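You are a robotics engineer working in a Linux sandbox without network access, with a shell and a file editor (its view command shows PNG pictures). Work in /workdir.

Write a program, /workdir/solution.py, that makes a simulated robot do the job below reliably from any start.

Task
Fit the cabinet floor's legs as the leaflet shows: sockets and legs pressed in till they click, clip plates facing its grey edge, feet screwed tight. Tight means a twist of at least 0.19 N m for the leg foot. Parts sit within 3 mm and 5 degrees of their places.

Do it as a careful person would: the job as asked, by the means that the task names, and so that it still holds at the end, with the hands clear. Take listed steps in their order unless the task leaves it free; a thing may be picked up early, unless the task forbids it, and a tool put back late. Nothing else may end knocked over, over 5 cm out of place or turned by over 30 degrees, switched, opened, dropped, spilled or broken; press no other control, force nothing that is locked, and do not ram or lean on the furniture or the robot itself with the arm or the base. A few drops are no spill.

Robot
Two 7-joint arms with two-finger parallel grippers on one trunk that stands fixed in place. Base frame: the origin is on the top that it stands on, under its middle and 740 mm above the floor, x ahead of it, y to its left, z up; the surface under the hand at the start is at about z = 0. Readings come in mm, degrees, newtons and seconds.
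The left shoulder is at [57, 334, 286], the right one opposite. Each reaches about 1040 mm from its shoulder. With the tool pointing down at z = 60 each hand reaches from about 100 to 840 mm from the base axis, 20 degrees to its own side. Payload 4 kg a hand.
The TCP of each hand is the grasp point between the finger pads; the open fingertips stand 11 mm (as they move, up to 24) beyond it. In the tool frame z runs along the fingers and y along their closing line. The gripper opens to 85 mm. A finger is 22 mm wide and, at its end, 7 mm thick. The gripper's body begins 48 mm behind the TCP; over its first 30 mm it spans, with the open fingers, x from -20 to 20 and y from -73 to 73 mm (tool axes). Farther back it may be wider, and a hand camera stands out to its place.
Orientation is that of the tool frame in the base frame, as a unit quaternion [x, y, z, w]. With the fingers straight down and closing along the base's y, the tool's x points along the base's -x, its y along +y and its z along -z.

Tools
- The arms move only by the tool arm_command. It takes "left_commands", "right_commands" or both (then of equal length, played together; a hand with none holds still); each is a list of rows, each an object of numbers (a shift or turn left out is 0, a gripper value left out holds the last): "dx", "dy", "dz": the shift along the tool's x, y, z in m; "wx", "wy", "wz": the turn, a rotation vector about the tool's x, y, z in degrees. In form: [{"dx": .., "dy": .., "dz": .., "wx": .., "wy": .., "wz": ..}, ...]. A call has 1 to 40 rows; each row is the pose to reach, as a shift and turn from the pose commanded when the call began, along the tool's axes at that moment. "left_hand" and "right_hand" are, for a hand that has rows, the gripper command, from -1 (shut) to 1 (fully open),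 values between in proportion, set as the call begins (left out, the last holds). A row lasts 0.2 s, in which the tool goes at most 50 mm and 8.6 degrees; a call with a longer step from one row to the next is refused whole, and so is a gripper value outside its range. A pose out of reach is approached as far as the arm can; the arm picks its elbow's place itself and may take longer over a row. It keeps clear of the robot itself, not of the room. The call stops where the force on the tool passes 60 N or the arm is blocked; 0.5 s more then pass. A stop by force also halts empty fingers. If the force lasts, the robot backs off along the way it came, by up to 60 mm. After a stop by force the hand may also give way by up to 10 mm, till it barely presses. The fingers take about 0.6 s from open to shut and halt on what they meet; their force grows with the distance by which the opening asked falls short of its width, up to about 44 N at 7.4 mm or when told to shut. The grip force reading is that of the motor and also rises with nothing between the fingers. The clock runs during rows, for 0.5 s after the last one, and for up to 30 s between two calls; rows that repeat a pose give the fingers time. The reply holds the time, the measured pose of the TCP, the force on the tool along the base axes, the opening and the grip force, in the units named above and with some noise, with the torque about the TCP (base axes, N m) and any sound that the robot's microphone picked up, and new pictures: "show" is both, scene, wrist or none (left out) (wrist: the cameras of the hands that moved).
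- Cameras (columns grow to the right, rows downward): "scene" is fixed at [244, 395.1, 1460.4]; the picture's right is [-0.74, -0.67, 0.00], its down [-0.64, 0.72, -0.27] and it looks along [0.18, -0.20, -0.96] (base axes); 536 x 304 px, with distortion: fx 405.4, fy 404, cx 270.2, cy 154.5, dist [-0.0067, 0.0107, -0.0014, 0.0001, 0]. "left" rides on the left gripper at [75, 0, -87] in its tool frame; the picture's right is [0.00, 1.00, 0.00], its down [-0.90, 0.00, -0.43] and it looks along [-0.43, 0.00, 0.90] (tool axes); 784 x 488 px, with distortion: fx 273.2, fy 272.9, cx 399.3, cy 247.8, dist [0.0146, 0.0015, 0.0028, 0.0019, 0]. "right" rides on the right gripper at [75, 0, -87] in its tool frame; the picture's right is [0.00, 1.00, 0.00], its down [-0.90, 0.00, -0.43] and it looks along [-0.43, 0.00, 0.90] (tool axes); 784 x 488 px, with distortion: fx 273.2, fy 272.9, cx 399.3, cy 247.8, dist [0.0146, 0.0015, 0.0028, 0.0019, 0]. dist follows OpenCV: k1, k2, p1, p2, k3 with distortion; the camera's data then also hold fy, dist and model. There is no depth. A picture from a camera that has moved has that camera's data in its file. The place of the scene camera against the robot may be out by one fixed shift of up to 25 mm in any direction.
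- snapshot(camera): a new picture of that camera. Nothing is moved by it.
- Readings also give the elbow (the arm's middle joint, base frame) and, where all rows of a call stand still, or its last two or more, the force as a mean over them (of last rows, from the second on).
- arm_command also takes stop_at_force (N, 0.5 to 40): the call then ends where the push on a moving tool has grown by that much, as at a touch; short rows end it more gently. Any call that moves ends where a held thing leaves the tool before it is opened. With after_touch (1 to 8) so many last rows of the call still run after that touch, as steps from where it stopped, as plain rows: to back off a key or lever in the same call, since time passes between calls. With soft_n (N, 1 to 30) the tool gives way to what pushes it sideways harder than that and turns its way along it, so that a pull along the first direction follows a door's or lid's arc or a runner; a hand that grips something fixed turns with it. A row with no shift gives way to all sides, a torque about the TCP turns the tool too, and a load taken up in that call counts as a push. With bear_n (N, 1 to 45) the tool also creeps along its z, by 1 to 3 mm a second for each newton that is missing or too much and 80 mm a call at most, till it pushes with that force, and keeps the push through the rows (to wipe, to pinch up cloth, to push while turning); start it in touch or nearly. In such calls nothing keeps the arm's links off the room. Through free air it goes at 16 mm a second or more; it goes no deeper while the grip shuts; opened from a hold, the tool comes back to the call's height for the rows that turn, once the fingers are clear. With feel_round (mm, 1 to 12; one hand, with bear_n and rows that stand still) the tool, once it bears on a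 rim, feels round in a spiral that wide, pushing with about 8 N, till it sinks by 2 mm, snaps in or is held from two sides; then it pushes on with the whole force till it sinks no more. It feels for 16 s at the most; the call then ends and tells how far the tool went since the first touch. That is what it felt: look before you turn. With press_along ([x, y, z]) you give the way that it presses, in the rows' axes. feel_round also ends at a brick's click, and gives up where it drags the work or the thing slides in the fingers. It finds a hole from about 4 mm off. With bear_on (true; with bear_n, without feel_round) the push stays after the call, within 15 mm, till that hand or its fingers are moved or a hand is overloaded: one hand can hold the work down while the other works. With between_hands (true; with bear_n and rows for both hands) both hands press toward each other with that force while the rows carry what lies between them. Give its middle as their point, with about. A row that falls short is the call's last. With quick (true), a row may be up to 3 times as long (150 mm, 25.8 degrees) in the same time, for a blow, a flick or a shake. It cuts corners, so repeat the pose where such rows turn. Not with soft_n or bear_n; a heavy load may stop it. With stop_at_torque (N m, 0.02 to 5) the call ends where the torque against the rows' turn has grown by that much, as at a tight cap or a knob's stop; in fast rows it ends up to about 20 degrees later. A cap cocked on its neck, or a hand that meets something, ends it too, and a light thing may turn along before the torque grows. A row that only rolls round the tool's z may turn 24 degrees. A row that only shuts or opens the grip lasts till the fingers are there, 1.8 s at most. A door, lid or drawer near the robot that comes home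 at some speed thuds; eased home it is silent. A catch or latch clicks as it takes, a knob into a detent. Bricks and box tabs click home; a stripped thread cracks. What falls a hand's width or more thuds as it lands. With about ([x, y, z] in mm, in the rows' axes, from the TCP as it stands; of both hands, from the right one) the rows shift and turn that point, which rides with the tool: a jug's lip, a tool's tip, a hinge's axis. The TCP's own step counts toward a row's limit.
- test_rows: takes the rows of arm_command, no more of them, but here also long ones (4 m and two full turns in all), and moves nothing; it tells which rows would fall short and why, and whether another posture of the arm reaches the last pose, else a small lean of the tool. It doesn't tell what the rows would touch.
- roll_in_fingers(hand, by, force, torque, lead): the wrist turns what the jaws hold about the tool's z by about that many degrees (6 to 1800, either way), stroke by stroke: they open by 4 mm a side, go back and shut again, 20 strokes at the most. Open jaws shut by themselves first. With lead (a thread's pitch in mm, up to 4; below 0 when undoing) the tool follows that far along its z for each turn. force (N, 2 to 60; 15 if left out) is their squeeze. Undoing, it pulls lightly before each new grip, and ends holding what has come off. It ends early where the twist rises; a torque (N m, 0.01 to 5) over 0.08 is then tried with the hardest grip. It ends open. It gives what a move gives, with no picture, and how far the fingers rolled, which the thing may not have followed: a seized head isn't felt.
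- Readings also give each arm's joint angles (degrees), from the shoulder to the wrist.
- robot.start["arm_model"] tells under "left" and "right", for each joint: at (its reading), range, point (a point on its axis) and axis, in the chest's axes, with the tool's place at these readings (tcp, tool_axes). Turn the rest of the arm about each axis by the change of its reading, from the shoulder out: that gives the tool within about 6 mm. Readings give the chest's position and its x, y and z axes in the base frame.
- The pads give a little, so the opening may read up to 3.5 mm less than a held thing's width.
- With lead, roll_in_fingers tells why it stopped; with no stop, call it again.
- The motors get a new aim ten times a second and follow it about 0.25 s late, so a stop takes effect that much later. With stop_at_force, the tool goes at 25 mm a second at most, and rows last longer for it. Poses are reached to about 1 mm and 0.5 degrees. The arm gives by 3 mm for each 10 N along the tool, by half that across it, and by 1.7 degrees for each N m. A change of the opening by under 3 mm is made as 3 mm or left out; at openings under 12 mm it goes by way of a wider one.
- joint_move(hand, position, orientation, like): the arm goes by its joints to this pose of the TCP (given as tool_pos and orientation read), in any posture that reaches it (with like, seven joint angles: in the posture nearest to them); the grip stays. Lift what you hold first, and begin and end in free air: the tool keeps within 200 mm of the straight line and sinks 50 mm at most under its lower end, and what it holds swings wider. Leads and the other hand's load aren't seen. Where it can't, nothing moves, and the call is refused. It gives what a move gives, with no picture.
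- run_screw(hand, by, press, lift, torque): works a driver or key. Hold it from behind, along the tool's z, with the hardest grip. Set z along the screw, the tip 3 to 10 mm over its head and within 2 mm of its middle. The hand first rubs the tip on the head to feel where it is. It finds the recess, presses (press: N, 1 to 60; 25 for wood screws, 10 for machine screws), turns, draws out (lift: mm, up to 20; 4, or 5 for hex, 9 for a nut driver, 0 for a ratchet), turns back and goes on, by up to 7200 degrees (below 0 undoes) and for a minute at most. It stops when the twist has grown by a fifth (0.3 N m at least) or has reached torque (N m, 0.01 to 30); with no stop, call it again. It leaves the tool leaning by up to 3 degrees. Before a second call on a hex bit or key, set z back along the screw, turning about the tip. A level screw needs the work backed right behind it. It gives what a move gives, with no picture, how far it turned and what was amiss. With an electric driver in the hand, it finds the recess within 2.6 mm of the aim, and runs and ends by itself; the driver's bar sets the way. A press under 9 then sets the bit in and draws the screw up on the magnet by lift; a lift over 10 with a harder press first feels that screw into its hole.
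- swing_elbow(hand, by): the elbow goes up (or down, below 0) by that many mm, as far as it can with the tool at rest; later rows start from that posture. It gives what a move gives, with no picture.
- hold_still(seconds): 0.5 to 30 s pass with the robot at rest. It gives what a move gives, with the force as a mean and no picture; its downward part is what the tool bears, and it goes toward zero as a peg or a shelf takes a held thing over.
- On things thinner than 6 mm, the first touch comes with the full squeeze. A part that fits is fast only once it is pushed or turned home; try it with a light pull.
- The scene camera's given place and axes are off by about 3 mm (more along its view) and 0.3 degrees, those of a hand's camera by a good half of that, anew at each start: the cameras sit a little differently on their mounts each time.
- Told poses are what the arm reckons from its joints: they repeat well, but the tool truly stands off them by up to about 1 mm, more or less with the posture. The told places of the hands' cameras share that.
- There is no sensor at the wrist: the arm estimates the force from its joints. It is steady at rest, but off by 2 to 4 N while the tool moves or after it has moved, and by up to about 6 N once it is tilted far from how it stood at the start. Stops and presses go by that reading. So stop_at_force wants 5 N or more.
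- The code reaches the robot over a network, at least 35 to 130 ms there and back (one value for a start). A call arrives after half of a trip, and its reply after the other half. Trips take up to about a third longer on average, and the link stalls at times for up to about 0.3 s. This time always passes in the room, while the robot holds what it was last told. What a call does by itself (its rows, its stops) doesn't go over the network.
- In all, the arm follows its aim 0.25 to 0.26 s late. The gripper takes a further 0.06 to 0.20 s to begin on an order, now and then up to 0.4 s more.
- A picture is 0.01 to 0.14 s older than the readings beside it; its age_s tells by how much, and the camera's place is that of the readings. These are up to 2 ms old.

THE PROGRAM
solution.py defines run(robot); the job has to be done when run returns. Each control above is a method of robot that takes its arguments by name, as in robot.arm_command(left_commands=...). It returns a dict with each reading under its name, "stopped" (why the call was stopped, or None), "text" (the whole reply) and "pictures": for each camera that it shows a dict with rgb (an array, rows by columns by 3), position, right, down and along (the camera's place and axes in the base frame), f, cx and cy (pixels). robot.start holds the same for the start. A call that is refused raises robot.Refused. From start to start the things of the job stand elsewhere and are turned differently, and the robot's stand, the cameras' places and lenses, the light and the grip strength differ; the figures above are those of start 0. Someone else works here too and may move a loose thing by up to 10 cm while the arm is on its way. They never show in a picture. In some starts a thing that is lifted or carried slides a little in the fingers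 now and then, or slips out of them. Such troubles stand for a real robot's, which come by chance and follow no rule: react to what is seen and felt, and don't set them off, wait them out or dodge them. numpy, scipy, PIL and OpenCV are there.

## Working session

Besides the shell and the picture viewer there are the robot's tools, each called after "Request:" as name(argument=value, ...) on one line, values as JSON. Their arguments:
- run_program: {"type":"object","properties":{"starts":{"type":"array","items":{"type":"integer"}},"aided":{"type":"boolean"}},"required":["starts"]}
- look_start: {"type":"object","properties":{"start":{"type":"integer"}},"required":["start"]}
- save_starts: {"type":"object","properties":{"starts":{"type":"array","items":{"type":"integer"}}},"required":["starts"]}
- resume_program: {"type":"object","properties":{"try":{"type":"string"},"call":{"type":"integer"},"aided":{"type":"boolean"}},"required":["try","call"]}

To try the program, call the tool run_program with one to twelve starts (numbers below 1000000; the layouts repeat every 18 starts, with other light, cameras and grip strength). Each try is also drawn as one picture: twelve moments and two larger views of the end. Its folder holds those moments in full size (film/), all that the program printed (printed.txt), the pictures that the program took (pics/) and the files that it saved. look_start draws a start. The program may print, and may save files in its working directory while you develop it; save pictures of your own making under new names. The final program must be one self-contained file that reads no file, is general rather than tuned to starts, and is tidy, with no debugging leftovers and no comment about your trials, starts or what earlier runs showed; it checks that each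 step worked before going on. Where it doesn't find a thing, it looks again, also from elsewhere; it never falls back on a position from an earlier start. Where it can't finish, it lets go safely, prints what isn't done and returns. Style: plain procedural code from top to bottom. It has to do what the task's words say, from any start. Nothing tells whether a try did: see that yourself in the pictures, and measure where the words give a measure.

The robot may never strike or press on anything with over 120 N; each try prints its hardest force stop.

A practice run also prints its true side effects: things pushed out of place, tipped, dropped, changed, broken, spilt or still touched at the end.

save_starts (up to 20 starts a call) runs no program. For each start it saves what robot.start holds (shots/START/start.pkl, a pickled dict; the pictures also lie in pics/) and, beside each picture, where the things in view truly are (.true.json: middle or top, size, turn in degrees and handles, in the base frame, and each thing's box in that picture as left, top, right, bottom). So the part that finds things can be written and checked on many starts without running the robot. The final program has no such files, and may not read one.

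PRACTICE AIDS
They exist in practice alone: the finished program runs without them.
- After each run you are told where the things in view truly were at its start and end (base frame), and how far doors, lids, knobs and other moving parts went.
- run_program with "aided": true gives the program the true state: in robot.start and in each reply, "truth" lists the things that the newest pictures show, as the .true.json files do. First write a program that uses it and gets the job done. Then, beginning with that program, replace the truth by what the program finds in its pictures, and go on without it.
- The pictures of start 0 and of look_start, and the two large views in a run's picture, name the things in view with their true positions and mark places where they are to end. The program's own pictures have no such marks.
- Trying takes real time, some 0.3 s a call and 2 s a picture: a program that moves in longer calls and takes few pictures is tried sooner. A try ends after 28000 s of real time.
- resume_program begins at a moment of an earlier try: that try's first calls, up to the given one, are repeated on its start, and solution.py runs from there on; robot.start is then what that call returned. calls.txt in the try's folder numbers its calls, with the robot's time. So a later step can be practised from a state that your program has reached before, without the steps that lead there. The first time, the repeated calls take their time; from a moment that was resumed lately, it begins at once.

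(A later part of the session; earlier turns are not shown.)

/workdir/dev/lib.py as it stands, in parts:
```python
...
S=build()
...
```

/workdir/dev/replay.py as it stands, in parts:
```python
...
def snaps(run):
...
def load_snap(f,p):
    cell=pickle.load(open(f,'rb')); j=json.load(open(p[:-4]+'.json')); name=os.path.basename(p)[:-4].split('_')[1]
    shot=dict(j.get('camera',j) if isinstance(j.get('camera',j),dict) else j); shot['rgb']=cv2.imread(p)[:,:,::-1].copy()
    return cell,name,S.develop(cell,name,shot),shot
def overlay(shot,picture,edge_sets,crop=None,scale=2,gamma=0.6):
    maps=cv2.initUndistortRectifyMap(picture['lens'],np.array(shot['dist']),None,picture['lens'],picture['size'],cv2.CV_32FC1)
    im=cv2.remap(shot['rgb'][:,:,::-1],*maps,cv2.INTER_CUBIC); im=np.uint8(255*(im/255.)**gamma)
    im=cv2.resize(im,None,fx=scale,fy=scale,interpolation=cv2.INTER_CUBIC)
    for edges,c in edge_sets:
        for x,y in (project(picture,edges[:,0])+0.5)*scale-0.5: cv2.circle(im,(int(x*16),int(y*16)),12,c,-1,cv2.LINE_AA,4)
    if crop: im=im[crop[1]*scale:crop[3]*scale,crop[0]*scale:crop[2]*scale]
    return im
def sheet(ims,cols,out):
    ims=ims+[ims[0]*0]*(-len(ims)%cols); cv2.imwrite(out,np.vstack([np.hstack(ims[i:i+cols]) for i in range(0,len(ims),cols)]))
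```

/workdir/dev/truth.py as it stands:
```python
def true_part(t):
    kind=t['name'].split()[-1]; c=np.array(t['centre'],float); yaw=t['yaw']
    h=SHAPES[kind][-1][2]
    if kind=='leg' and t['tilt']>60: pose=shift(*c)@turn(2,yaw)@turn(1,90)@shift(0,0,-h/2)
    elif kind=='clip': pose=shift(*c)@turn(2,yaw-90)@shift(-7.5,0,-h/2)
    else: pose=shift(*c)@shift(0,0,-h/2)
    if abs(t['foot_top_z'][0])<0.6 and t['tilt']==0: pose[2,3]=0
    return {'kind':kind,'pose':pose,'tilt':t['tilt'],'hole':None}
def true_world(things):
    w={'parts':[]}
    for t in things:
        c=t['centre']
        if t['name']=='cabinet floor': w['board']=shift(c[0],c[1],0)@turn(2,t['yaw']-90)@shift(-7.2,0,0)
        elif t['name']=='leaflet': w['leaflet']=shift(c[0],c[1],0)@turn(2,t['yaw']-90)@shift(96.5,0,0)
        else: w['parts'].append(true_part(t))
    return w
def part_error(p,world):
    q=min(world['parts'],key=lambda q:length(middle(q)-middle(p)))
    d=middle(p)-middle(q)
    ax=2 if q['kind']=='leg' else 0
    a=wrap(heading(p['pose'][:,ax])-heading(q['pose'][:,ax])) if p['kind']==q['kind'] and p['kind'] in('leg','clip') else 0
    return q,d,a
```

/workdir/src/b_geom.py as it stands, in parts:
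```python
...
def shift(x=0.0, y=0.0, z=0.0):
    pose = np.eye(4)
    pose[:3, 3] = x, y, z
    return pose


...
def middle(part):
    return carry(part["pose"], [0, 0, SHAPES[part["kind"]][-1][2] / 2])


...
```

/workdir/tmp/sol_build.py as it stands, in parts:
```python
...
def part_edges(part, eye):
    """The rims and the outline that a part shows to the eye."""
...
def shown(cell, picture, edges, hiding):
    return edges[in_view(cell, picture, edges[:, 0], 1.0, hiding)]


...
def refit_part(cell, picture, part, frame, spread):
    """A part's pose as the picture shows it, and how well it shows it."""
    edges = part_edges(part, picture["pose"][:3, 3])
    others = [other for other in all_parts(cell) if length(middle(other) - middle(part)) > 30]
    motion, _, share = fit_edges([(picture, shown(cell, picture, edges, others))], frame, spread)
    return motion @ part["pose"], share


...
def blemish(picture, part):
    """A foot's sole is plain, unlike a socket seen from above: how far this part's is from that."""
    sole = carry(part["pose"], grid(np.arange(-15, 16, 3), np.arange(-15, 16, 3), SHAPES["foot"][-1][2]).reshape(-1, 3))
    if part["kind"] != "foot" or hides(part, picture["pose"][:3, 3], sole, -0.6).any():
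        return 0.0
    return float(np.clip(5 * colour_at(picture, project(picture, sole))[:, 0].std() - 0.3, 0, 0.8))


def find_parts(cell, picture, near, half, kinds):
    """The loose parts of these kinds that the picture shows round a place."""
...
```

```bash
cd /workdir; cat dev/logwrap.py; cat dev/lg.sh; cat dev/replay.py; cat tmp/r8.py; dev/lg.sh 022 1 2000 180 | sed -n 100,330p
```

```text
import pickle as _pk, time as _tm, sys as _sys, base64 as _b64, traceback as _tb
_L={'truth':None,'n':0}
def _say(*a): print(*a,file=_L['f'],flush=True)
def _r(v,n=1): return np.round(np.asarray(v,float),n).tolist()
class _Log:
    def __init__(s,r):
        s.r=r; s.start=r.start; s.Refused=r.Refused; _L['f']=open('log.txt','w'); s.t=_tm.time()
    def __getattr__(s,name):
        def call(**kw):
            hand=kw.get('hand') or kw.get('camera') or ('left' if 'left_commands' in kw else 'right')
            short={k:(np.round(v,0).astype(int).tolist() if k in('position','like') else round(v,2) if isinstance(v,float) else v) for k,v in kw.items() if not k.endswith('commands') and k not in('orientation','hand','camera','position','press_along','like')}
            if name=='arm_command':
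                rows=kw[hand+'_commands']; short['n']=len(rows); short['to']=[round(rows[-1].get(k,0)*(1000 if k[0]=='d' else 1),1) for k in('dx','dy','dz','wx','wy','wz')]
            try: r=getattr(s.r,name)(**kw)
            except s.Refused as e:
                _say('   REFUSED',name,hand,short,kw.get('like'),e); _L['n']+=0; raise
            _L['n']+=1
            if name=='snapshot':
                if r.get('truth'): _L['truth']=true_world(r['truth']['things'] if isinstance(r['truth'],dict) else r['truth'])
                _L['pics']=_L.get('pics',0)+1
                _say(_L['n'],'snap',hand); return r
            if name=='test_rows': return r
            extra=[l for l in r['text'].split('\n') if not l.startswith(('left_','right_','chest','time','left joints','right joints'))]
            off=''
            if name=='joint_move' and np.abs(np.array(kw['like'])-r[hand+'_joint angles']).max()>3: off='OFFPOSTURE'+str(_r(kw['like'],0))
            _say(_L['n'],'t%.0f'%r['time'],name[:5],hand[0],' '.join('%s=%s'%(k[:8],v) for k,v in short.items()),'->',r[hand+'_tool_pos'],'F',r[hand+'_ft_force'],'Tz',r[hand+'_wrist_torque'][2],'gap',r[hand+'_finger_gap'],'q',np.round(r[hand+'_joint angles']).astype(int).tolist(),off,[e.replace("the force on the tool changed by as much as was asked; the commanded pose now lies on the row's line, as far along as the tool got",'TOUCH') for e in extra] or '')
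            return r
        return call
def _desc(p):
    s='%s%s'%(p['kind'],_r(middle(p)))
    if abs(p['pose'][2,2])<0.99 or p['pose'][2,2]<0: s+=' tilt%.0f>%.0f'%(np.degrees(np.arccos(p['pose'][2,2])),heading(p['pose'][:,2]))
    elif p['kind']=='clip': s+=' yaw%.1f'%heading(p['pose'][:,0])
    if 'merit' in p: s+=' m%.2f'%p['merit']
    if _L['truth'] and _L['truth']['parts']:
        q,d,a=part_error(p,_L['truth']); s+=' err%s,%.0f%s'%(_r(d),a,'' if q['kind']==p['kind'] else ' WRONGKIND')
    return s
def _board(cell):
    b=cell['board']; s='board %s %.2f'%(_r(b[:2,3]),heading(b[:,0]))
    if _L['truth'] and 'board' in _L['truth']:
        t=_L['truth']['board']; s+=' err%s,%.1f'%(_r((b-t)[:2,3]),wrap(heading(b[:,0])-heading(t[:,0])))
    return s
def _hook(name,after=None,before=None):
    if name not in globals(): return
    f=globals()[name]
    def g(*a,**k):
        if before: before(*a,**k)
        t=_tm.process_time(); r=f(*a,**k)
        if after: after(r,*a,**k)
        return r
    globals()[name]=g
def _fit(r,*a,**k): _L['share']=r[2]
_hook('fit_edges',_fit)
_hook('refit_board',lambda r,cell,*a,**k:_say('   #',_board(cell),'share %.2f'%_L['share'],r))
_hook('front_merit',lambda r,cell,picture,pose:_say('   # front',_r(pose[:2,3]),_r(heading(pose[:,0])),'share %.2f merit %.2f'%(_L['share'],r)))
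_hook('blemish',lambda r,picture,part:_say('   #     blemish %.2f'%r,_desc(part)) if r>0 else None)
_hook('find_leaflet',lambda r,*a,**k:_say('   # leaflet',None if r is None else (_r(r[:2,3]),_r(heading(r[:,0]))),'share %.2f'%_L['share'],'true',(_r(_L['truth']['leaflet'][:2,3]),_r(heading(_L['truth']['leaflet'][:,0]))) if _L['truth'] and 'leaflet' in _L['truth'] else None))
_hook('find_parts',lambda r,*a,**k:[_say('   #   seen',_desc(p)) for p in r])
def _rp(r,cell,picture,part,*a,**k):
    if _sys._getframe(2).f_code.co_name!='find_parts': _say('   # refit',_sys._getframe(2).f_code.co_name,_desc(dict(part,pose=r[0])),'moved',_r(middle(dict(part,pose=r[0]))-middle(part)),'turned',_r(Rotation.from_matrix(r[0][:3,:3]@part['pose'][:3,:3].T).as_rotvec(degrees=True)),'share %.2f'%r[1])
_hook('refit_part',_rp)
_hook('calibrate',lambda r,cell,hand:_say('   # mount',hand,_r(cell['mount'][hand][:3,3],2),_r(Rotation.from_matrix(cell['mount'][hand][:3,:3]).as_rotvec(degrees=True),2),'share %.2f'%_L['share'],_board(cell)))
_hook('find_way',lambda r,*a:_say('   # NO WAY') if r is None else None)
def _state(cell,name='state'):
    _pk.dump({k:v for k,v in cell.items() if k not in('robot','now')}|{'_truth':_L['truth'],'_pic':_L.get('pics'),'now':{k:v for k,v in cell['now'].items() if k not in('pictures','truth')}},open(name+'_%04d.pkl'%_L['n'],'wb'))
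_hook('take_picture',lambda r,cell,name:_state(cell,'snap'))
def _step(name,tell):
    def before(cell,*a,**k):
        if name!='pick_up': _state(cell)
        _say('##',name,tell(cell,*a,**k))
    _hook(name,lambda r,cell,*a,**k:_say('## ->',name,'OK' if r else 'FAILED'),before)
_hook('find_missing',None,lambda cell:_state(cell))
_hook('plan_pick',lambda r,cell,kind,holes:_say('## NO PLAN',kind,holes,[_desc(p) for p in loose_parts(cell,kind)]) if r is None else None)
_step('pick_up',lambda cell,hand,part,grip,width,*a:'%s %s lean %.0f width %.0f'%(hand,_desc(part),np.degrees(np.arccos(-grip[2,2])),width))
_step('put_down',lambda cell,hand,holes:'%s %s %s'%(hand,cell['held'][hand]['kind'],holes))
_step('press_home',lambda cell,part:'%s hole %d'%(part['kind'],part['hole']))
_step('screw_home',lambda cell,part:'%s hole %d'%(part['kind'],part['hole']))
_hook('insert',lambda r,cell,hand,*a:_say('   # insert',r,'lower face %.1f'%lower_face(cell,hand) if cell['held'][hand] else 'lost'))
_hook('feel_top',lambda r,cell,hand,part:_say('   # top',r,'proud %.1f'%proud(cell,hand,part['kind'])))
_hook('check_hold',lambda r,cell,hand,*a:_say('   # held now',_desc(all_parts(cell)[-1])),lambda cell,hand,*a:None)
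_step('face_front',lambda cell,part:'hole %d'%part['hole'])
_hook('locate_board',None,lambda cell:_say('## locate_board'))
_run=run
def run(robot):
    w=_Log(robot)
    try:
        if globals().get('_STATE'):
            cell=_pk.loads(_b64.b64decode(_STATE)); cell['robot']=w; cell['now'].update(robot.start); _L['n']=_CALL
            _resumed(cell)
        else: _run(w)
    except Exception:
        _say(_tb.format_exc()); print(_tb.format_exc()[-600:])
    _say('real time %.0f'%(_tm.time()-w.t))
#!/bin/bash
# lg.sh run from to : compact log
grep -v "joint\|snap \|blemish" /workdir/runs/$1*/log.txt | sed -E 's/ q \[[^]]*\]//; s/arm_c //; s/(left|right)_ha[a-z]*=/grip=/; s/n=1 to=\[0, 0, 0, 0, 0, 0\]//; s/, -?0\.[0-9], -?0\.[0-9], -?0\.[0-9]\] ->/] ->/; s/stopped in row [0-9]+ \((left|right) hand\): //; s/ Tz [-0-9.]+//' | cut -c1-${4:-220} | sed -n "$2,$3p"
exec(open('/workdir/dev/lib.py').read())
import re
def run_dir(run): return glob.glob('/workdir/runs/%s*'%run)[0]
def snaps(run):
    d=run_dir(run); pics=sorted([f for f in glob.glob(d+'/pics/*.png') if not os.path.basename(f).startswith('000')],key=lambda f:int(os.path.basename(f).split('_')[0]))
    lines=open(d+'/log.txt').read().split('\n'); ctx={}; step=''
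    for i,l in enumerate(lines):
        if l.startswith('## ') and not l.startswith('## ->'): step=l[3:]
        m=re.match(r'(\d+) snap',l)
        if m: ctx[int(m.group(1))]=(step,lines[i+1])
    for f,p in zip(sorted(glob.glob(d+'/snap_*.pkl')),pics):
        n=int(f[-8:-4]); yield n,f,p,ctx.get(n,('',''))
def load_snap(f,p):
    cell=pickle.load(open(f,'rb')); j=json.load(open(p[:-4]+'.json')); name=os.path.basename(p)[:-4].split('_')[1]
    shot=dict(j.get('camera',j) if isinstance(j.get('camera',j),dict) else j); shot['rgb']=cv2.imread(p)[:,:,::-1].copy()
    return cell,name,S.develop(cell,name,shot),shot
def overlay(shot,picture,edge_sets,crop=None,scale=2,gamma=0.6):
    maps=cv2.initUndistortRectifyMap(picture['lens'],np.array(shot['dist']),None,picture['lens'],picture['size'],cv2.CV_32FC1)
    im=cv2.remap(shot['rgb'][:,:,::-1],*maps,cv2.INTER_CUBIC); im=np.uint8(255*(im/255.)**gamma)
    im=cv2.resize(im,None,fx=scale,fy=scale,interpolation=cv2.INTER_CUBIC)
    for edges,c in edge_sets:
        for x,y in (project(picture,edges[:,0])+0.5)*scale-0.5: cv2.circle(im,(int(x*16),int(y*16)),12,c,-1,cv2.LINE_AA,4)
    if crop: im=im[crop[1]*scale:crop[3]*scale,crop[0]*scale:crop[2]*scale]
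    return im
def sheet(ims,cols,out):
    ims=ims+[ims[0]*0]*(-len(ims)%cols); cv2.imwrite(out,np.vstack([np.hstack(ims[i:i+cols]) for i in range(0,len(ims),cols)]))
exec(open('/workdir/dev/replay.py').read())
c=np.array([196,316,21.]); ims=[]
for n,f,p,(step,nxt) in snaps('021_start12'):
    if n<275 or n>460: continue
    cell,hand,pic,shot=load_snap(f,p)
    if not plainly_seen(cell,pic,c[None])[0]: continue
    t=time.time(); found=find_parts(cell,pic,c,120,['clip','foot'])
    print(n,'range %.0f'%length(c-pic['pose'][:3,3]),'%.1fs'%(time.time()-t),[(q['kind'],middle(q).round(1).tolist(),round(q['pose'][2,2],2),round(q['pose'][2,0],2),round(heading(q['pose'][:,0])),round(q['merit'],2)) for q in found])
   # refit check_hold foot[327.2, -86.1, 179.6] m1.22 err[-0.8, -0.1, -1.4],0 moved [0.2, 0.2, -0.0] turned [-1.2, 2.1, -0.0] share 0.63
   # held now foot[327.1, -86.1, 179.6] m1.22 err[-0.9, -0.1, -1.4],0
   # board [263.0, 50.5] 179.71 err[-1.2, 0.5],-0.3 share 0.70 True
356 t750 r stop_at_=10 n=9 to=[-0.2, -0.9, 42.9] -> [326.8, -84.9, 161.9] F [0.7, -0.6, 1.8] gap 53.5  
357 t754 r stop_at_=8 n=18 to=[-0.7, 0.0, 35.4] -> [327.8, -84.6, 137.1] F [1.7, 0.1, 1.1] gap 53.5  ['TOUCH']
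   # insert True lower face 91.6
358 t755 r grip=0.62  -> [327.8, -84.6, 137.0] F [1.4, 0.5, 0.7] gap 69.1  
359 t757 r n=3 to=[1.5, 0.0, -89.9] -> [326.4, -85.1, 226.6] F [-0.7, -1.2, -0.3] gap 69.1  
## -> put_down OK
## screw_home foot hole 3
   # board [263.2, 49.5] 179.62 err[-1.0, -0.5],-0.4 share 0.69 True
362 t759 r grip=0.62  -> [327.5, -84.3, 187.3] F [0.1, -0.4, 1.2] gap 69.1  
363 t759 r n=1 to=[-0.4, 1.0, 8.0] -> [327.0, -85.9, 180.0] F [1.2, -1.1, 1.5] gap 69.1  
364 t762 r stop_at_=10 n=9 to=[-0.0, 0.0, 43.4] -> [327.0, -86.3, 136.0] F [-0.1, -1.1, 0.7] gap 69.1  
365 t763 r grip=0.06  -> [326.8, -85.8, 136.5] F [0.2, -0.5, 1.1] gap 53.5  
366 t828 roll_ r by=1300 force=20 torque=0.35 lead=3.0 -> [327.4, -85.1, 129.5] F [1.3, 0.7, 1.1] gap 66.0  ['fingers rolled: 930.0', 'strokes: 6']
367 t854 roll_ r by=1300 force=20 torque=0.35 lead=3.0 -> [325.2, -84.6, 129.3] F [0.9, -1.1, 0.2] gap 66.5  ['fingers rolled: 143.0', 'strokes: 3', 'stopped: the twist at the wris
368 t855 r grip=0.62  -> [325.2, -84.6, 129.3] F [0.8, -1.2, 0.1] gap 69.6  
369 t856 r n=2 to=[0.1, 0.4, -40.0] -> [325.1, -84.7, 168.9] F [0.1, -1.5, -0.2] gap 69.6  
370 t858 r grip=-1.0  -> [324.7, -84.6, 169.3] F [0.7, -0.5, 0.1] gap 0.0  
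371 t860 r stop_at_=8 n=11 to=[-0.1, -0.3, 31.5] -> [325.7, -85.0, 148.3] F [1.1, -1.1, 1.8] gap 0.0  ['TOUCH']
   # top True proud 0.5
372 t861 r n=2 to=[0.1, 0.4, -50.0] -> [324.8, -85.4, 198.1] F [1.5, -1.3, 0.1] gap 0.0  
## -> screw_home OK
## pick_up left foot[54.0, -118.6, 20.3] m1.43 err[-1.0, 1.4, 0.0],0 lean 0 width 53
377 t878 l grip=0.62  -> [54.4, -118.4, 129.1] F [-0.1, -0.9, -1.1] gap 68.8  
   #   seen foot[95.8, -226.3, 20.3] m1.25 err[0.8, -1.3, 0.0],0
   #   seen foot[54.8, -120.8, 20.3] m1.35 err[-0.2, -0.8, 0.0],0
379 t879 l n=1 to=[2.3, -0.8, 15.0] -> [54.9, -120.4, 114.1] F [-0.2, -0.2, -0.5] gap 68.8  
380 t882 l stop_at_=10 n=14 to=[0.0, 0.0, 70.0] -> [54.7, -121.0, 44.0] F [0.1, -0.2, -0.9] gap 68.8  
   # refit pick_up foot[55.0, -120.3, 19.2] m1.35 err[0.0, -0.3, -1.1],0 moved [0.2, 0.5, -1.1] turned [0.0, 0.0, 0.0] share 0.69
382 t884 l grip=-1.0  -> [54.7, -121.0, 44.5] F [-0.2, -0.1, -0.5] gap 53.2  
383 t885 l n=3 to=[-0.0, 0.0, -75.0] -> [54.8, -120.6, 120.4] F [0.3, -0.5, -1.6] gap 53.2  
## -> pick_up OK
## put_down left foot [0, 1, 2]
   # refit check_hold foot[198.2, -84.3, 180.0] m1.35 err[0.2, -0.3, -1.0],0 moved [0.7, -0.2, -0.1] turned [1.1, 0.6, -0.0] share 0.79
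   # refit check_hold foot[198.2, -84.3, 179.9] m1.35 err[0.2, -0.3, -1.1],0 moved [0.7, -0.3, -0.1] turned [2.4, 1.4, -0.0] share 0.61
   # held now foot[198.2, -84.3, 180.0] m1.35 err[0.2, -0.3, -1.0],0
   # board [263.4, 50.1] 179.22 err[0.2, 0.2],0.2 share 0.73 True
386 t889 l stop_at_=10 n=9 to=[-2.3, 0.7, 43.0, -0.0, 1.2, 0.4] -> [196.1, -83.9, 162.1] F [-0.3, -1.2, -1.5] gap 53.2  
387 t893 l stop_at_=8 n=18 to=[-0.8, -0.0, 35.5] -> [195.4, -84.4, 136.9] F [0.5, -1.0, -0.4] gap 53.2  ['TOUCH']
   # insert True lower face 91.3
388 t894 l grip=0.62  -> [195.4, -84.4, 136.8] F [0.5, -1.2, -1.2] gap 69.6  
389 t895 l n=3 to=[1.9, -0.0, -89.9] -> [196.3, -83.4, 227.2] F [0.1, -0.6, -1.2] gap 69.6  
## -> put_down OK
## screw_home foot hole 1
   # board [263.1, 49.3] 179.04 err[-0.1, -0.6],0.0 share 0.72 True
395 t911 r grip=0.62  -> [196.4, -84.2, 187.6] F [0.3, -1.1, 1.4] gap 69.1  
396 t912 r n=1 to=[-0.3, 0.9, 8.0] -> [195.7, -84.9, 179.5] F [0.5, 0.2, 0.6] gap 69.1  
397 t914 r stop_at_=10 n=9 to=[-0.0, -0.0, 42.9] -> [195.6, -84.1, 136.5] F [1.4, -1.1, 1.6] gap 69.1  
398 t916 r grip=0.06  -> [195.5, -84.2, 136.5] F [1.8, -1.8, 1.9] gap 53.5  
399 t976 roll_ r by=1300 force=20 torque=0.35 lead=3.0 -> [195.1, -84.6, 131.8] F [0.2, -1.8, 0.9] gap 65.5  ['fingers rolled: 790.0', 'strokes: 5']
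400 t1016 roll_ r by=1300 force=20 torque=0.35 lead=3.0 -> [194.3, -83.9, 130.4] F [0.2, -1.3, -0.3] gap 66.0  ['fingers rolled: 269.0', 'strokes: 4', 'stopped: the twist at the wr
401 t1018 r grip=0.62  -> [194.3, -83.9, 130.4] F [0.3, -1.3, -0.3] gap 69.1  
402 t1018 r n=2 to=[0.1, -0.4, -40.0] -> [195.0, -83.9, 170.6] F [0.8, -1.3, 0.2] gap 69.1  
403 t1020 r grip=-1.0  -> [194.9, -83.7, 170.3] F [0.6, -1.1, 0.5] gap 0.0  
404 t1022 r stop_at_=8 n=11 to=[-0.1, 0.3, 32.5] -> [194.5, -83.4, 148.3] F [-0.8, -1.4, 1.1] gap 0.0  ['TOUCH']
   # top True proud 0.5
405 t1023 r n=2 to=[0.1, -0.5, -50.0] -> [194.3, -83.6, 198.8] F [0.6, -1.6, -0.2] gap 0.0  
## -> screw_home OK
## pick_up left foot[-31.2, -219.6, 20.3] m1.63 err[-2.2, 0.4, 0.0],0 lean 0 width 53
412 t1042 l grip=0.62  -> [-31.7, -219.7, 130.2] F [-0.6, -1.1, -1.6] gap 69.6  
   #   seen foot[95.3, -224.8, 20.3] m1.71 err[0.3, 0.2, 0.0],0
## -> pick_up FAILED
   # board [263.4, 49.7] 178.07 err[-0.8, 1.0],0.1 share 0.80 True
   #   seen foot[94.5, -225.9, 20.3] m1.32 err[-0.5, -0.9, 0.0],0
   #   seen foot[-30.6, -222.1, 20.3] m1.42 err[-1.6, -2.1, 0.0],0
## pick_up left foot[-30.6, -222.1, 20.3] m1.42 err[-1.6, -2.1, 0.0],0 lean 0 width 53
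423 t1076 l grip=0.62  -> [-31.0, -222.2, 129.6] F [-0.7, -0.7, -0.3] gap 69.6  
   #   seen foot[95.3, -224.8, 20.3] m1.71 err[0.3, 0.2, 0.0],0
## -> pick_up FAILED
   # board [263.4, 49.7] 178.07 share 0.00 False
   #   seen foot[92.1, -225.4, 20.3] m1.31 err[-2.9, -0.4, 0.0],0
   #   seen foot[-30.0, -220.9, 20.3] m1.61 err[-1.0, -0.9, 0.0],0
## pick_up left foot[-30.0, -220.9, 20.3] m1.61 err[-1.0, -0.9, 0.0],0 lean 0 width 53
437 t1115 l grip=0.62  -> [-30.3, -220.9, 129.6] F [-0.2, -1.4, -0.8] gap 69.6  
   #   seen foot[95.7, -224.6, 20.3] m1.74 err[0.7, 0.4, 0.0],0
   #   seen foot[-29.6, -220.6, 20.3] m1.30 err[-0.6, -0.6, 0.0],0
439 t1116 l n=1 to=[-0.4, 0.3, 15.1] -> [-29.5, -220.5, 114.4] F [1.3, -1.3, -1.0] gap 69.6  
440 t1120 l stop_at_=10 n=14 to=[0.0, 0.0, 70.0] -> [-29.8, -220.7, 45.0] F [-0.3, -1.3, -1.1] gap 69.6  
   # refit pick_up foot[-29.4, -220.0, 19.1] m1.30 err[-0.4, -0.0, -1.2],0 moved [0.2, 0.6, -1.2] turned [0.0, 0.0, 0.0] share 0.74
442 t1121 l grip=-1.0  -> [-29.8, -220.6, 45.1] F [-0.5, -1.2, -0.9] gap 53.2  
443 t1122 l n=3 to=[-0.0, 0.0, -75.0] -> [-29.5, -220.5, 120.1] F [-0.7, -1.5, -1.2] gap 53.2  
## -> pick_up OK
## put_down left foot [0, 2]
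   # refit check_hold foot[332.9, 182.5, 178.4] m1.30 err[-0.1, -0.5, -0.6],0 moved [-0.1, -0.4, -1.8] turned [1.0, -0.6, -0.0] share 0.70
   # refit check_hold foot[333.0, 182.7, 178.0] m1.30 err[-0.0, -0.3, -1.0],0 moved [-0.0, -0.3, -2.2] turned [2.5, -1.6, -0.0] share 0.62
   # held now foot[332.9, 182.5, 178.4] m1.30 err[-0.1, -0.5, -0.6],0
   # board [263.4, 48.0] 177.90 err[-0.8, -0.8],-0.1 share 0.71 True
448 t1131 l stop_at_=10 n=9 to=[0.3, -1.3, 41.3, -0.0, 1.1, 0.2] -> [333.7, 180.9, 164.1] F [-0.2, -1.5, 0.0] gap 52.8  
449 t1135 l stop_at_=8 n=18 to=[-0.8, 0.0, 35.1] -> [333.8, 181.8, 139.8] F [-1.2, -0.5, 1.0] gap 52.8  ['TOUCH']
   # insert True lower face 91.8
450 t1136 l grip=0.62  -> [333.8, 181.8, 139.7] F [-0.8, -1.0, 0.1] gap 69.6  
451 t1137 l n=3 to=[1.5, -0.2, -89.9] -> [333.7, 181.6, 230.6] F [0.2, -0.7, -0.9] gap 69.6  
## -> put_down OK
## screw_home foot hole 2
   # board [265.2, 48.4] 178.15 err[1.0, -0.3],0.1 share 0.79 True
454 t1142 l grip=0.62  -> [333.2, 180.5, 187.5] F [0.0, -1.3, -0.4] gap 69.6  
455 t1143 l n=1 to=[0.4, -1.4, 8.0] -> [334.2, 181.7, 179.4] F [0.0, -0.5, -0.2] gap 69.6  
456 t1146 l stop_at_=10 n=9 to=[0.0, 0.0, 42.8] -> [334.6, 181.2, 136.6] F [-0.5, -1.1, -1.6] gap 69.6  
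457 t1147 l grip=0.06  -> [334.4, 181.1, 136.8] F [-0.7, -1.2, -1.5] gap 53.5  
458 t1211 roll_ l by=1300 force=20 torque=0.35 lead=3.0 -> [333.9, 181.9, 130.2] F [0.9, -1.6, -1.1] gap 66.0  ['fingers rolled: 940.0', 'strokes: 6']
459 t1237 roll_ l by=1300 force=20 torque=0.35 lead=3.0 -> [334.0, 180.7, 130.6] F [0.7, -1.0, -0.3] gap 66.0  ['fingers rolled: 119.0', 'strokes: 3', 'stopped: the twist at the wr
460 t1238 l grip=0.62  -> [334.0, 180.7, 130.6] F [0.5, -1.1, -0.3] gap 69.1  
461 t1239 l n=2 to=[0.6, 0.1, -40.0] -> [333.5, 180.9, 171.2] F [-0.3, -1.8, -0.2] gap 69.1  
462 t1240 l grip=-1.0  -> [333.6, 180.8, 170.9] F [-0.6, -1.7, -0.1] gap 0.0  
463 t1243 l stop_at_=8 n=12 to=[-0.5, -0.1, 33.1] -> [334.2, 180.6, 148.4] F [-0.5, -1.1, -0.8] gap 0.0  ['TOUCH']
   # top True proud 0.6
464 t1244 l n=2 to=[0.7, 0.2, -50.0] -> [333.8, 180.3, 197.4] F [-0.2, -1.4, -1.3] gap 0.0  
## -> screw_home OK
## pick_up left foot[95.7, -224.6, 20.3] m1.74 err[0.7, 0.4, 0.0],0 lean 15 width 53
468 t1259 l grip=0.62  -> [107.3, -217.7, 131.1] F [-0.1, -1.2, -1.5] gap 69.1  
   #   seen foot[95.5, -224.6, 20.3] m1.32 err[0.5, 0.4, 0.0],0
470 t1260 l n=1 to=[1.8, -0.0, 15.1] -> [104.8, -219.0, 116.4] F [-0.5, -1.1, -0.9] gap 69.1  
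471 t1263 l stop_at_=10 n=14 to=[9.1, 0.0, 69.4] -> [97.0, -223.5, 46.1] F [-0.1, -2.0, -1.5] gap 69.1  
   # refit pick_up foot[95.9, -224.4, 19.9] m1.32 err[0.9, 0.6, -0.4],0 moved [0.5, 0.2, -0.4] turned [0.0, 0.0, 0.0] share 0.69
473 t1265 l grip=-1.0  -> [97.2, -223.5, 46.6] F [-0.2, -1.8, -1.0] gap 53.2  
474 t1266 l n=3 to=[-19.4, 0.0, -72.4] -> [97.2, -223.3, 121.5] F [-0.7, -2.0, -2.3] gap 53.2  
## -> pick_up OK
## put_down left foot [0]
   # refit check_hold foot[204.8, 185.9, 180.2] m1.32 err[0.8, -0.1, -0.8],0 moved [0.4, 0.2, 0.2] turned [1.0, 1.0, 0.0] share 0.74
   # refit check_hold foot[204.8, 185.9, 180.2] m1.32 err[0.8, -0.1, -0.8],0 moved [0.4, 0.2, 0.1] turned [1.6, 1.5, 0.0] share 0.67
   # held now foot[204.8, 185.9, 180.2] m1.32 err[0.8, -0.1, -0.8],0
   # board [265.0, 48.1] 177.18 err[-0.2, -0.5],0.2 share 0.78 True
478 t1275 l stop_at_=10 n=9 to=[11.5, -1.5, 41.6, 0.2, 1.4, 0.9] -> [206.5, 185.2, 162.8] F [-0.6, -1.9, -0.1] gap 53.2  
479 t1278 l stop_at_=8 n=18 to=[8.3, 0.0, 33.9] -> [206.5, 185.4, 138.9] F [0.2, -3.2, 0.0] gap 53.2  ['TOUCH']
   # insert True lower face 92.0
480 t1279 l grip=0.62  -> [206.5, 185.5, 138.8] F [-0.1, -3.0, -0.3] gap 69.6  
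481 t1280 l n=3 to=[-21.9, 0.0, -87.2] -> [206.1, 186.2, 229.2] F [-1.1, -1.6, -0.7] gap 69.6  
## -> put_down OK
## screw_home foot hole 0
   # board [263.5, 49.3] 177.18 err[-0.7, 0.7],0.2 share 0.72 True
487 t1295 r grip=0.62  -> [206.6, 186.1, 187.4] F [-0.2, 0.2, 2.4] gap 68.8  
488 t1295 r n=1 to=[-0.3, -1.9, 7.9] -> [205.0, 187.4, 179.5] F [0.5, -1.8, 2.4] gap 68.8  
489 t1298 r stop_at_=10 n=9 to=[0.0, 0.0, 42.9] -> [205.2, 187.8, 136.6] F [0.3, -2.2, 2.1] gap 68.8  
490 t1299 r grip=0.06  -> [205.3, 187.8, 136.9] F [0.3, -2.1, 2.2] gap 53.2  
491 t1361 roll_ r by=1300 force=20 torque=0.35 lead=3.0 -> [204.8, 186.6, 131.6] F [-0.4, -1.1, 1.7] gap 65.5  ['fingers rolled: 870.0', 'strokes: 6']
492 t1398 roll_ r by=1300 force=20 torque=0.35 lead=3.0 -> [204.7, 186.7, 130.7] F [0.5, -1.7, 1.1] gap 65.5  ['fingers rolled: 193.0', 'strokes: 4', 'stopped: the twist at the wri
493 t1399 r grip=0.62  -> [204.8, 186.7, 130.7] F [0.5, -1.7, 1.1] gap 68.8  
494 t1400 r n=2 to=[0.3, -0.5, -40.0] -> [205.8, 187.5, 172.0] F [-0.9, -2.4, 0.0] gap 68.8  
495 t1401 r grip=-1.0  -> [204.8, 187.3, 170.8] F [0.3, -0.6, 0.5] gap 0.0  
496 t1404 r stop_at_=8 n=11 to=[-0.1, 0.4, 33.0] -> [205.0, 187.0, 148.3] F [0.5, -2.1, 3.2] gap 0.0  ['TOUCH']
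   # top True proud 0.5
497 t1405 r n=2 to=[0.1, -0.4, -50.0] -> [204.8, 187.0, 198.0] F [-0.5, -0.8, 1.3] gap 0.0  
## -> screw_home OK
real time 680
```

```bash
cd /workdir; cat dev/lib.py | head -30; cat > tmp/r9.py <<'E'
exec(open('/workdir/dev/replay.py').read())
c=np.array([-29.5,-220,20.]); ims=[]
for n,f,p,(step,nxt) in snaps('022_start12'):
    if n not in (413,424,438,469): continue
    cell,hand,pic,shot=load_snap(f,p)
    found=find_parts(cell,pic,c,220,['foot'])
    print(n,p,step,[(q['kind'],middle(q).round(1).tolist(),round(q['merit'],2)) for q in found])
    part={'kind':'foot','pose':shift(c[0],c[1],0),'hole':None}
    e=part_edges(part,pic['pose'][:3,3])
    ims.append(overlay(shot,pic,[(e,(0,0,255)),(shown(cell,pic,e,[]),(0,255,0))],scale=1))
    print(refit_part(cell,pic,part,shift(*middle(part)),(2.5,2.5,0,0,0,0)))
sheet(ims,2,'/workdir/tmp/o1.png')
E
python3 tmp/r9.py
```

```text
import pickle, json, glob, sys, os, time
def build():
    src=''.join(open('/workdir/src/'+n).read() for n in sorted(os.listdir('/workdir/src')) if n.endswith('.py'))
    open('/workdir/tmp/sol_build.py','w').write(src)
    sys.path.insert(0,'/workdir/tmp'); sys.dont_write_bytecode=True
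    import sol_build
    return sol_build
S=build()
globals().update({k:v for k,v in vars(S).items() if not k.startswith('__')})
exec(open('/workdir/dev/truth.py').read())
STARTS=[0,1,3,4,5,6,7,8,9,10,12,13,14,15,16,17]
def shot_cell(s,with_truth=True):
    st=pickle.load(open(f'/workdir/shots/{s}/start.pkl','rb'))
    things={}
    for c in('scene','left','right'):
        for t in json.load(open(f'/workdir/shots/{s}/pics/000_{c}.true.json'))['things']: things[(t['name'],tuple(t['centre']))]=t
    cell={'robot':None,'now':dict(st),'heard':'','arms':{h:arm_geometry(st,h) for h in HANDS},'held':{h:None for h in HANDS},'parts':[],'board':None,'leaflet':None,'dropped':set(),
          'mount':{c:np.eye(4) for c in ('scene','left','right')},'random':np.random.default_rng(0),'busy':None,'setbacks':0}
    cell['rest']={h:joints_now(cell,h) for h in HANDS}
    truth=true_world(things.values())
    if with_truth: cell.update(truth)
    return cell,st,truth
413 /workdir/runs/022_start12/pics/466_left.png pick_up left foot[-31.2, -219.6, 20.3] m1.63 err[-2.2, 0.4, 0.0],0 lean 0 width 53 [('foot', [95.3, -224.8, 20.3], np.float32(1.74))]
(array([[   1.        ,    0.        ,    0.        ,  -29.87214207],
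       [   0.        ,    1.        ,    0.        , -220.79914502],
       [   0.        ,    0.        ,    1.        ,    0.        ],
       [   0.        ,    0.        ,    0.        ,    1.        ]]), 0.6153846153846154)
424 /workdir/runs/022_start12/pics/477_left.png pick_up left foot[-30.6, -222.1, 20.3] m1.42 err[-1.6, -2.1, 0.0],0 lean 0 width 53 [('foot', [95.3, -224.8, 20.3], np.float32(1.75))]
(array([[   1.        ,    0.        ,    0.        ,  -29.81550471],
       [   0.        ,    1.        ,    0.        , -220.746022  ],
       [   0.        ,    0.        ,    1.        ,    0.        ],
       [   0.        ,    0.        ,    0.        ,    1.        ]]), 0.6538461538461539)
438 /workdir/runs/022_start12/pics/492_left.png pick_up left foot[-30.0, -220.9, 20.3] m1.61 err[-1.0, -0.9, 0.0],0 lean 0 width 53 [('foot', [95.7, -224.6, 20.3], np.float32(1.74)), ('foot', [-29.6, -220.6, 20.3], np.float32(1.31))]
(array([[   1.        ,    0.        ,    0.        ,  -29.61125927],
       [   0.        ,    1.        ,    0.        , -220.60070909],
       [   0.        ,    0.        ,    1.        ,    0.        ],
       [   0.        ,    0.        ,    0.        ,    1.        ]]), 0.7156862745098039)
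469 /workdir/runs/022_start12/pics/525_left.png pick_up left foot[95.7, -224.6, 20.3] m1.74 err[0.7, 0.4, 0.0],0 lean 15 width 53 [('foot', [95.5, -224.6, 20.3], np.float32(1.31))]
(array([[   1.        ,    0.        ,    0.        ,  -30.95984409],
       [   0.        ,    1.        ,    0.        , -221.5791159 ],
       [   0.        ,    0.        ,    1.        ,    0.        ],
       [   0.        ,    0.        ,    0.        ,    1.        ]]), 0.09195402298850575)
```

View /workdir/tmp/o1.png

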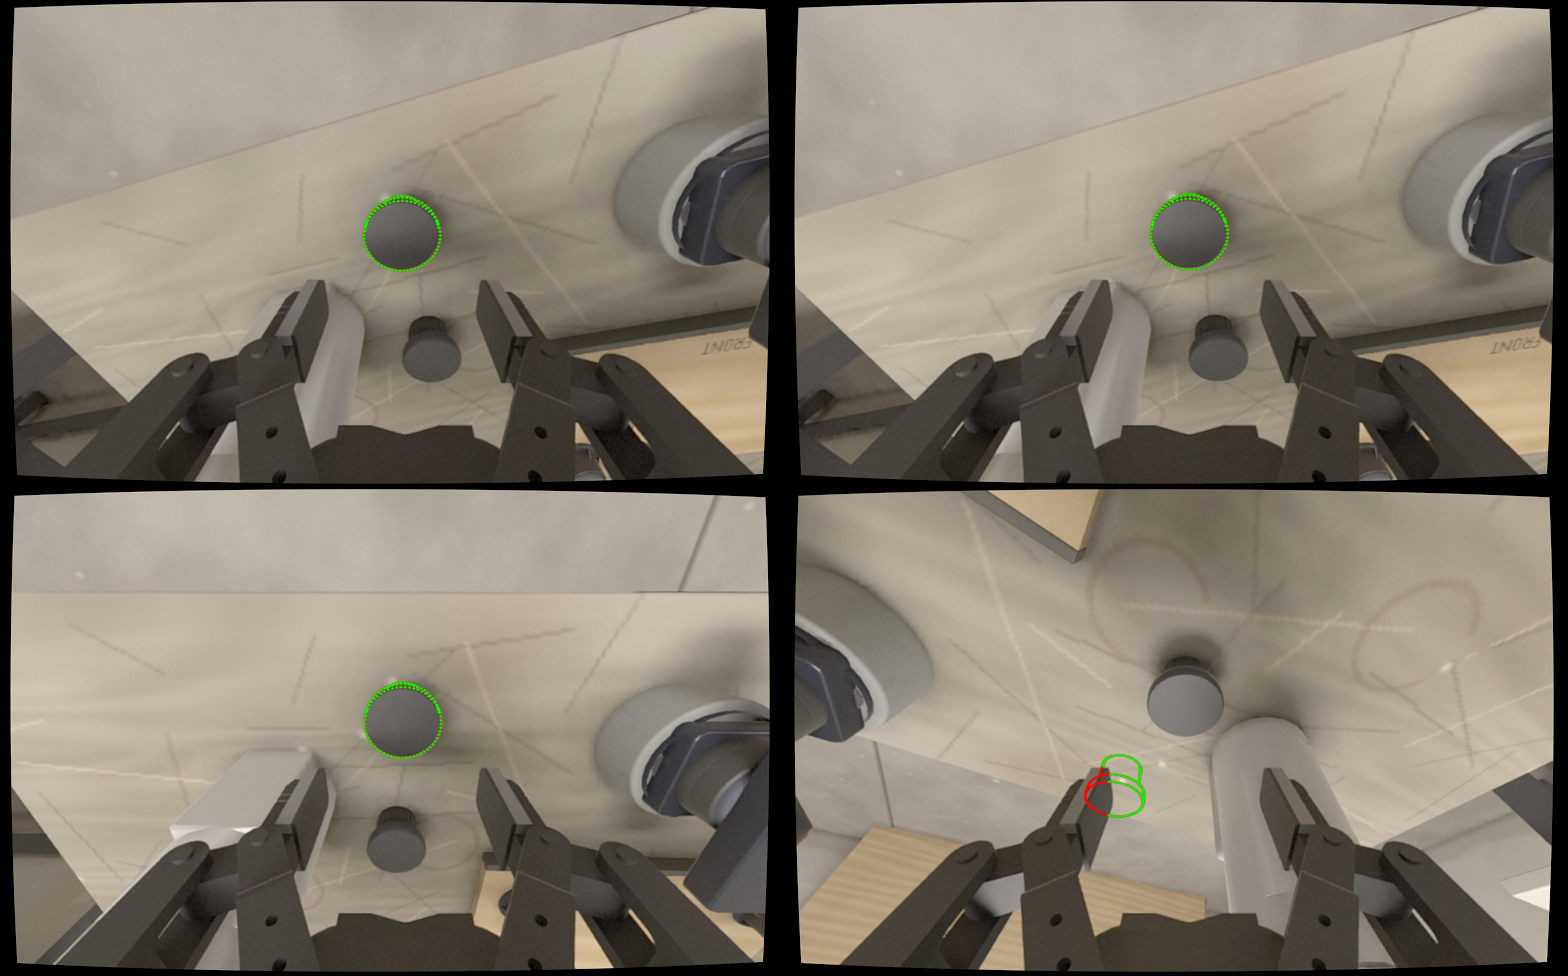

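```bash
cd /workdir; grep -n "blemish" runs/022*/log.txt | sed -n 1,60p | cut -c1-150; cat > tmp/r9.py <<'E'
exec(open('/workdir/dev/replay.py').read())
c=np.array([-29.5,-220,20.]); ims=[]
ob=S.best_parts
def bp(cell,picture,points,colours,evidence,kinds):
    r=ob(cell,picture,points,colours,evidence,kinds)
    print('   seed',points[42,42].round(),[(q['kind'],round(float(q['merit']),2),round(blemish(picture,q),2)) for q in r],'light',np.median(colours[34:51,34:51,0]),'blue',np.median(colours[34:51,34:51,1]))
    ims.append(cv2.resize(np.uint8(127+127*evidence),None,fx=4,fy=4))
    return r
S.best_parts=bp
for n,f,p,(step,nxt) in snaps('022_start12'):
    if n not in (413,424,438,469): continue
    cell,hand,pic,shot=load_snap(f,p)
    found=find_parts(cell,pic,c,220,['foot'])
    print(n,p,step,[(q['kind'],middle(q).round(1).tolist(),round(q['merit'],2)) for q in found])
sheet(ims,5,'/workdir/tmp/o1.png')
E
python3 tmp/r9.py
```

```text
132:   #     blemish 0.34 foot[437.0, -351.7, 20.3] m0.85 err[-0.0, 0.3, 0.0],0
178:   #     blemish 0.16 foot[95.8, -226.3, 20.3] m0.67 err[0.8, -1.3, 0.0],0
179:   #     blemish 0.28 foot[54.8, -120.8, 20.3] m0.87 err[-0.2, -0.8, 0.0],0
231:   #     blemish 0.69 foot[-29.9, -220.8, 20.3] m0.81 err[-0.9, -0.8, 0.0],0
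232:   #     blemish 0.69 foot[-29.9, -220.8, 20.3] m0.83 err[-0.9, -0.8, 0.0],0
241:   #     blemish 0.17 foot[94.5, -225.9, 20.3] m0.78 err[-0.5, -0.9, 0.0],0
251:   #     blemish 0.67 foot[-29.8, -220.7, 20.3] m0.83 err[-0.8, -0.7, 0.0],0
252:   #     blemish 0.67 foot[-29.8, -220.7, 20.3] m0.84 err[-0.8, -0.7, 0.0],0
253:   #     blemish 0.67 foot[-29.8, -220.7, 20.3] m0.81 err[-0.8, -0.7, 0.0],0
274:   #     blemish 0.32 foot[-29.6, -220.6, 20.3] m0.82 err[-0.6, -0.6, 0.0],0
322:   #     blemish 0.09 foot[95.5, -224.6, 20.3] m0.73 err[0.5, 0.4, 0.0],0
   seed [ 133. -228.    0.] [('foot', 0.86, 0.0)] light -0.6578779 blue 0.16458796
   seed [-92. -18.   0.] [] light 0.51151055 blue 0.06237752
   seed [-92. -40.   0.] [] light 0.5092512 blue 0.061773594
   seed [150. -20.   0.] [('foot', 0.1, 0.8)] light -0.84057724 blue -0.0007835552
   seed [-100.  -62.    0.] [] light 0.4845337 blue 0.052788146
   seed [-94.   5.   0.] [] light 0.43694472 blue 0.054645408
   seed [ -10. -222.    0.] [('foot', 0.82, 0.68)] light -0.6264043 blue 0.1785891
   seed [-77. -62.   0.] [] light 0.45600092 blue 0.043791823
   seed [-117.  -85.    0.] [] light 0.35384178 blue 0.10697283
   seed [-114.  -40.    0.] [] light 0.32760382 blue 0.07503134
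   seed [-140. -165.    0.] [] light 0.3891338 blue 0.10966253
   seed [-122.  -62.    0.] [] light 0.3359111 blue 0.10905969
   seed [-70. -32.   0.] [] light 0.42931128 blue 0.05024735
   seed [-137. -142.    0.] [] light 0.39055464 blue 0.10879905
   seed [-142. -188.    0.] [] light 0.38896826 blue 0.11019172
   seed [-200. -418.    0.] [] light 0.359051 blue 0.10962561
   seed [153. -42.   0.] [('foot', 0.09, 0.8)] light -0.862026 blue -0.010891563
   seed [-94. -85.   0.] [] light 0.46323156 blue 0.040258933
   seed [-132. -120.    0.] [] light 0.36194465 blue 0.11012538
   seed [-114.  -18.    0.] [] light 0.4142284 blue 0.071592525
   seed [ -32. -228.    0.] [('foot', 0.83, 0.71)] light -0.3486707 blue 0.18662533
   seed [-144. -210.    0.] [] light 0.4094157 blue 0.10977216
   seed [-72. -85.   0.] [] light 0.39733142 blue 0.03570229
   seed [-200. -395.    0.] [] light 0.42916587 blue 0.10910199
   seed [-70. -10.   0.] [] light 0.27792156 blue 0.05383463
   seed [-187. -440.    0.] [] light 0.34182775 blue 0.11072855
413 /workdir/runs/022_start12/pics/466_left.png pick_up left foot[-31.2, -219.6, 20.3] m1.63 err[-2.2, 0.4, 0.0],0 lean 0 width 53 [('foot', [95.3, -224.8, 20.3], np.float32(1.74))]
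   seed [ 133. -228.    0.] [('foot', 0.86, 0.0)] light -0.6683981 blue 0.16577211
   seed [-92. -20.   0.] [] light 0.508756 blue 0.06315143
   seed [150. -22.   0.] [('foot', 0.11, 0.8)] light -0.8623267 blue 0.0022396983
   seed [-92. -42.   0.] [] light 0.5062419 blue 0.0609156
   seed [-100.  -65.    0.] [] light 0.47684807 blue 0.05190285
   seed [-94.   2.   0.] [] light 0.44727996 blue 0.0563051
   seed [ -10. -220.    0.] [('foot', 0.83, 0.65)] light -0.61359936 blue 0.17685834
   seed [-77. -65.   0.] [] light 0.44430947 blue 0.04308783
   seed [-117.  -88.    0.] [] light 0.34718016 blue 0.10730072
   seed [-140. -172.    0.] [] light 0.38049194 blue 0.109567285
   seed [-114.  -42.    0.] [] light 0.31916296 blue 0.07393173
   seed [150. -45.   0.] [('foot', 0.08, 0.8)] light -0.86629844 blue -0.0020316057
   seed [-137. -150.    0.] [] light 0.38429406 blue 0.10897067
   seed [-70. -32.   0.] [] light 0.4215345 blue 0.051005173
   seed [-142. -195.    0.] [] light 0.38945556 blue 0.10994983
   seed [-122.  -65.    0.] [] light 0.3304112 blue 0.11016157
   seed [-200. -418.    0.] [] light 0.35299826 blue 0.10850732
   seed [-134. -128.    0.] [] light 0.36526278 blue 0.10945025
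   seed [-94. -88.   0.] [] light 0.4518189 blue 0.037683547
   seed [-144. -218.    0.] [] light 0.40582874 blue 0.10992793
   seed [-114.  -20.    0.] [] light 0.5000057 blue 0.07018934
   seed [ -32. -228.    0.] [('foot', 0.83, 0.69)] light -0.35441718 blue 0.18535264
   seed [-197. -395.    0.] [] light 0.42109007 blue 0.107837334
   seed [-72. -88.   0.] [] light 0.38680246 blue 0.03559476
   seed [-187. -440.    0.] [] light 0.3351758 blue 0.11052695
424 /workdir/runs/022_start12/pics/477_left.png pick_up left foot[-30.6, -222.1, 20.3] m1.42 err[-1.6, -2.1, 0.0],0 lean 0 width 53 [('foot', [95.3, -224.8, 20.3], np.float32(1.75))]
   seed [ 133. -225.    0.] [('foot', 0.87, 0.0)] light -0.66202915 blue 0.16196965
   seed [ -10. -218.    0.] [('foot', 0.81, 0.35)] light -0.5627341 blue 0.17913386
   seed [-130.    5.    0.] [] light 0.35542452 blue 0.11255417
   seed [-107.    5.    0.] [] light 0.41411105 blue 0.05742244
   seed [-137.  -18.    0.] [] light 0.34953058 blue 0.11147562
   seed [-142. -150.    0.] [] light 0.36810014 blue 0.106799245
   seed [-142. -128.    0.] [] light 0.33741882 blue 0.10906223
   seed [-142. -172.    0.] [] light 0.37216282 blue 0.10634415
   seed [-114.  -18.    0.] [] light 0.3846469 blue 0.07066412
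   seed [-142. -105.    0.] [] light 0.33947906 blue 0.10821786
   seed [-140.  -40.    0.] [] light 0.3081734 blue 0.11080876
   seed [-140.  -82.    0.] [] light 0.34126192 blue 0.10761161
   seed [-142. -195.    0.] [] light 0.3724394 blue 0.10689615
   seed [-152.    5.    0.] [] light 0.34875298 blue 0.115162626
   seed [-92. -20.   0.] [] light 0.5161025 blue 0.061375313
   seed [-142. -445.    0.] [] light 0.35207224 blue 0.10629027
   seed [-117.  -40.    0.] [] light 0.3134781 blue 0.10721338
   seed [-92. -42.   0.] [] light 0.5137757 blue 0.058912147
   seed [-140. -218.    0.] [] light 0.3970274 blue 0.1056916
   seed [-117.  -62.    0.] [] light 0.31971398 blue 0.1056055
   seed [-94. -65.   0.] [] light 0.48428845 blue 0.047173202
   seed [-142. -422.    0.] [] light 0.376504 blue 0.10360283
   seed [-140. -240.    0.] [] light 0.42780027 blue 0.105779335
438 /workdir/runs/022_start12/pics/492_left.png pick_up left foot[-30.0, -220.9, 20.3] m1.61 err[-1.0, -0.9, 0.0],0 lean 0 width 53 [('foot', [95.7, -224.6, 20.3], np.float32(1.74)), ('foot', [-29.6, -220.6, 20.3], np.float32(1.31))]
   seed [  78. -235.    0.] [('foot', 0.71, 0.07)] light -0.39324334 blue 0.17119369
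   seed [136. -88.   0.] [('foot', 0.09, 0.8)] light -0.17050478 blue 0.015694141
469 /workdir/runs/022_start12/pics/525_left.png pick_up left foot[95.7, -224.6, 20.3] m1.74 err[0.7, 0.4, 0.0],0 lean 15 width 53 [('foot', [95.5, -224.6, 20.3], np.float32(1.31))]
```

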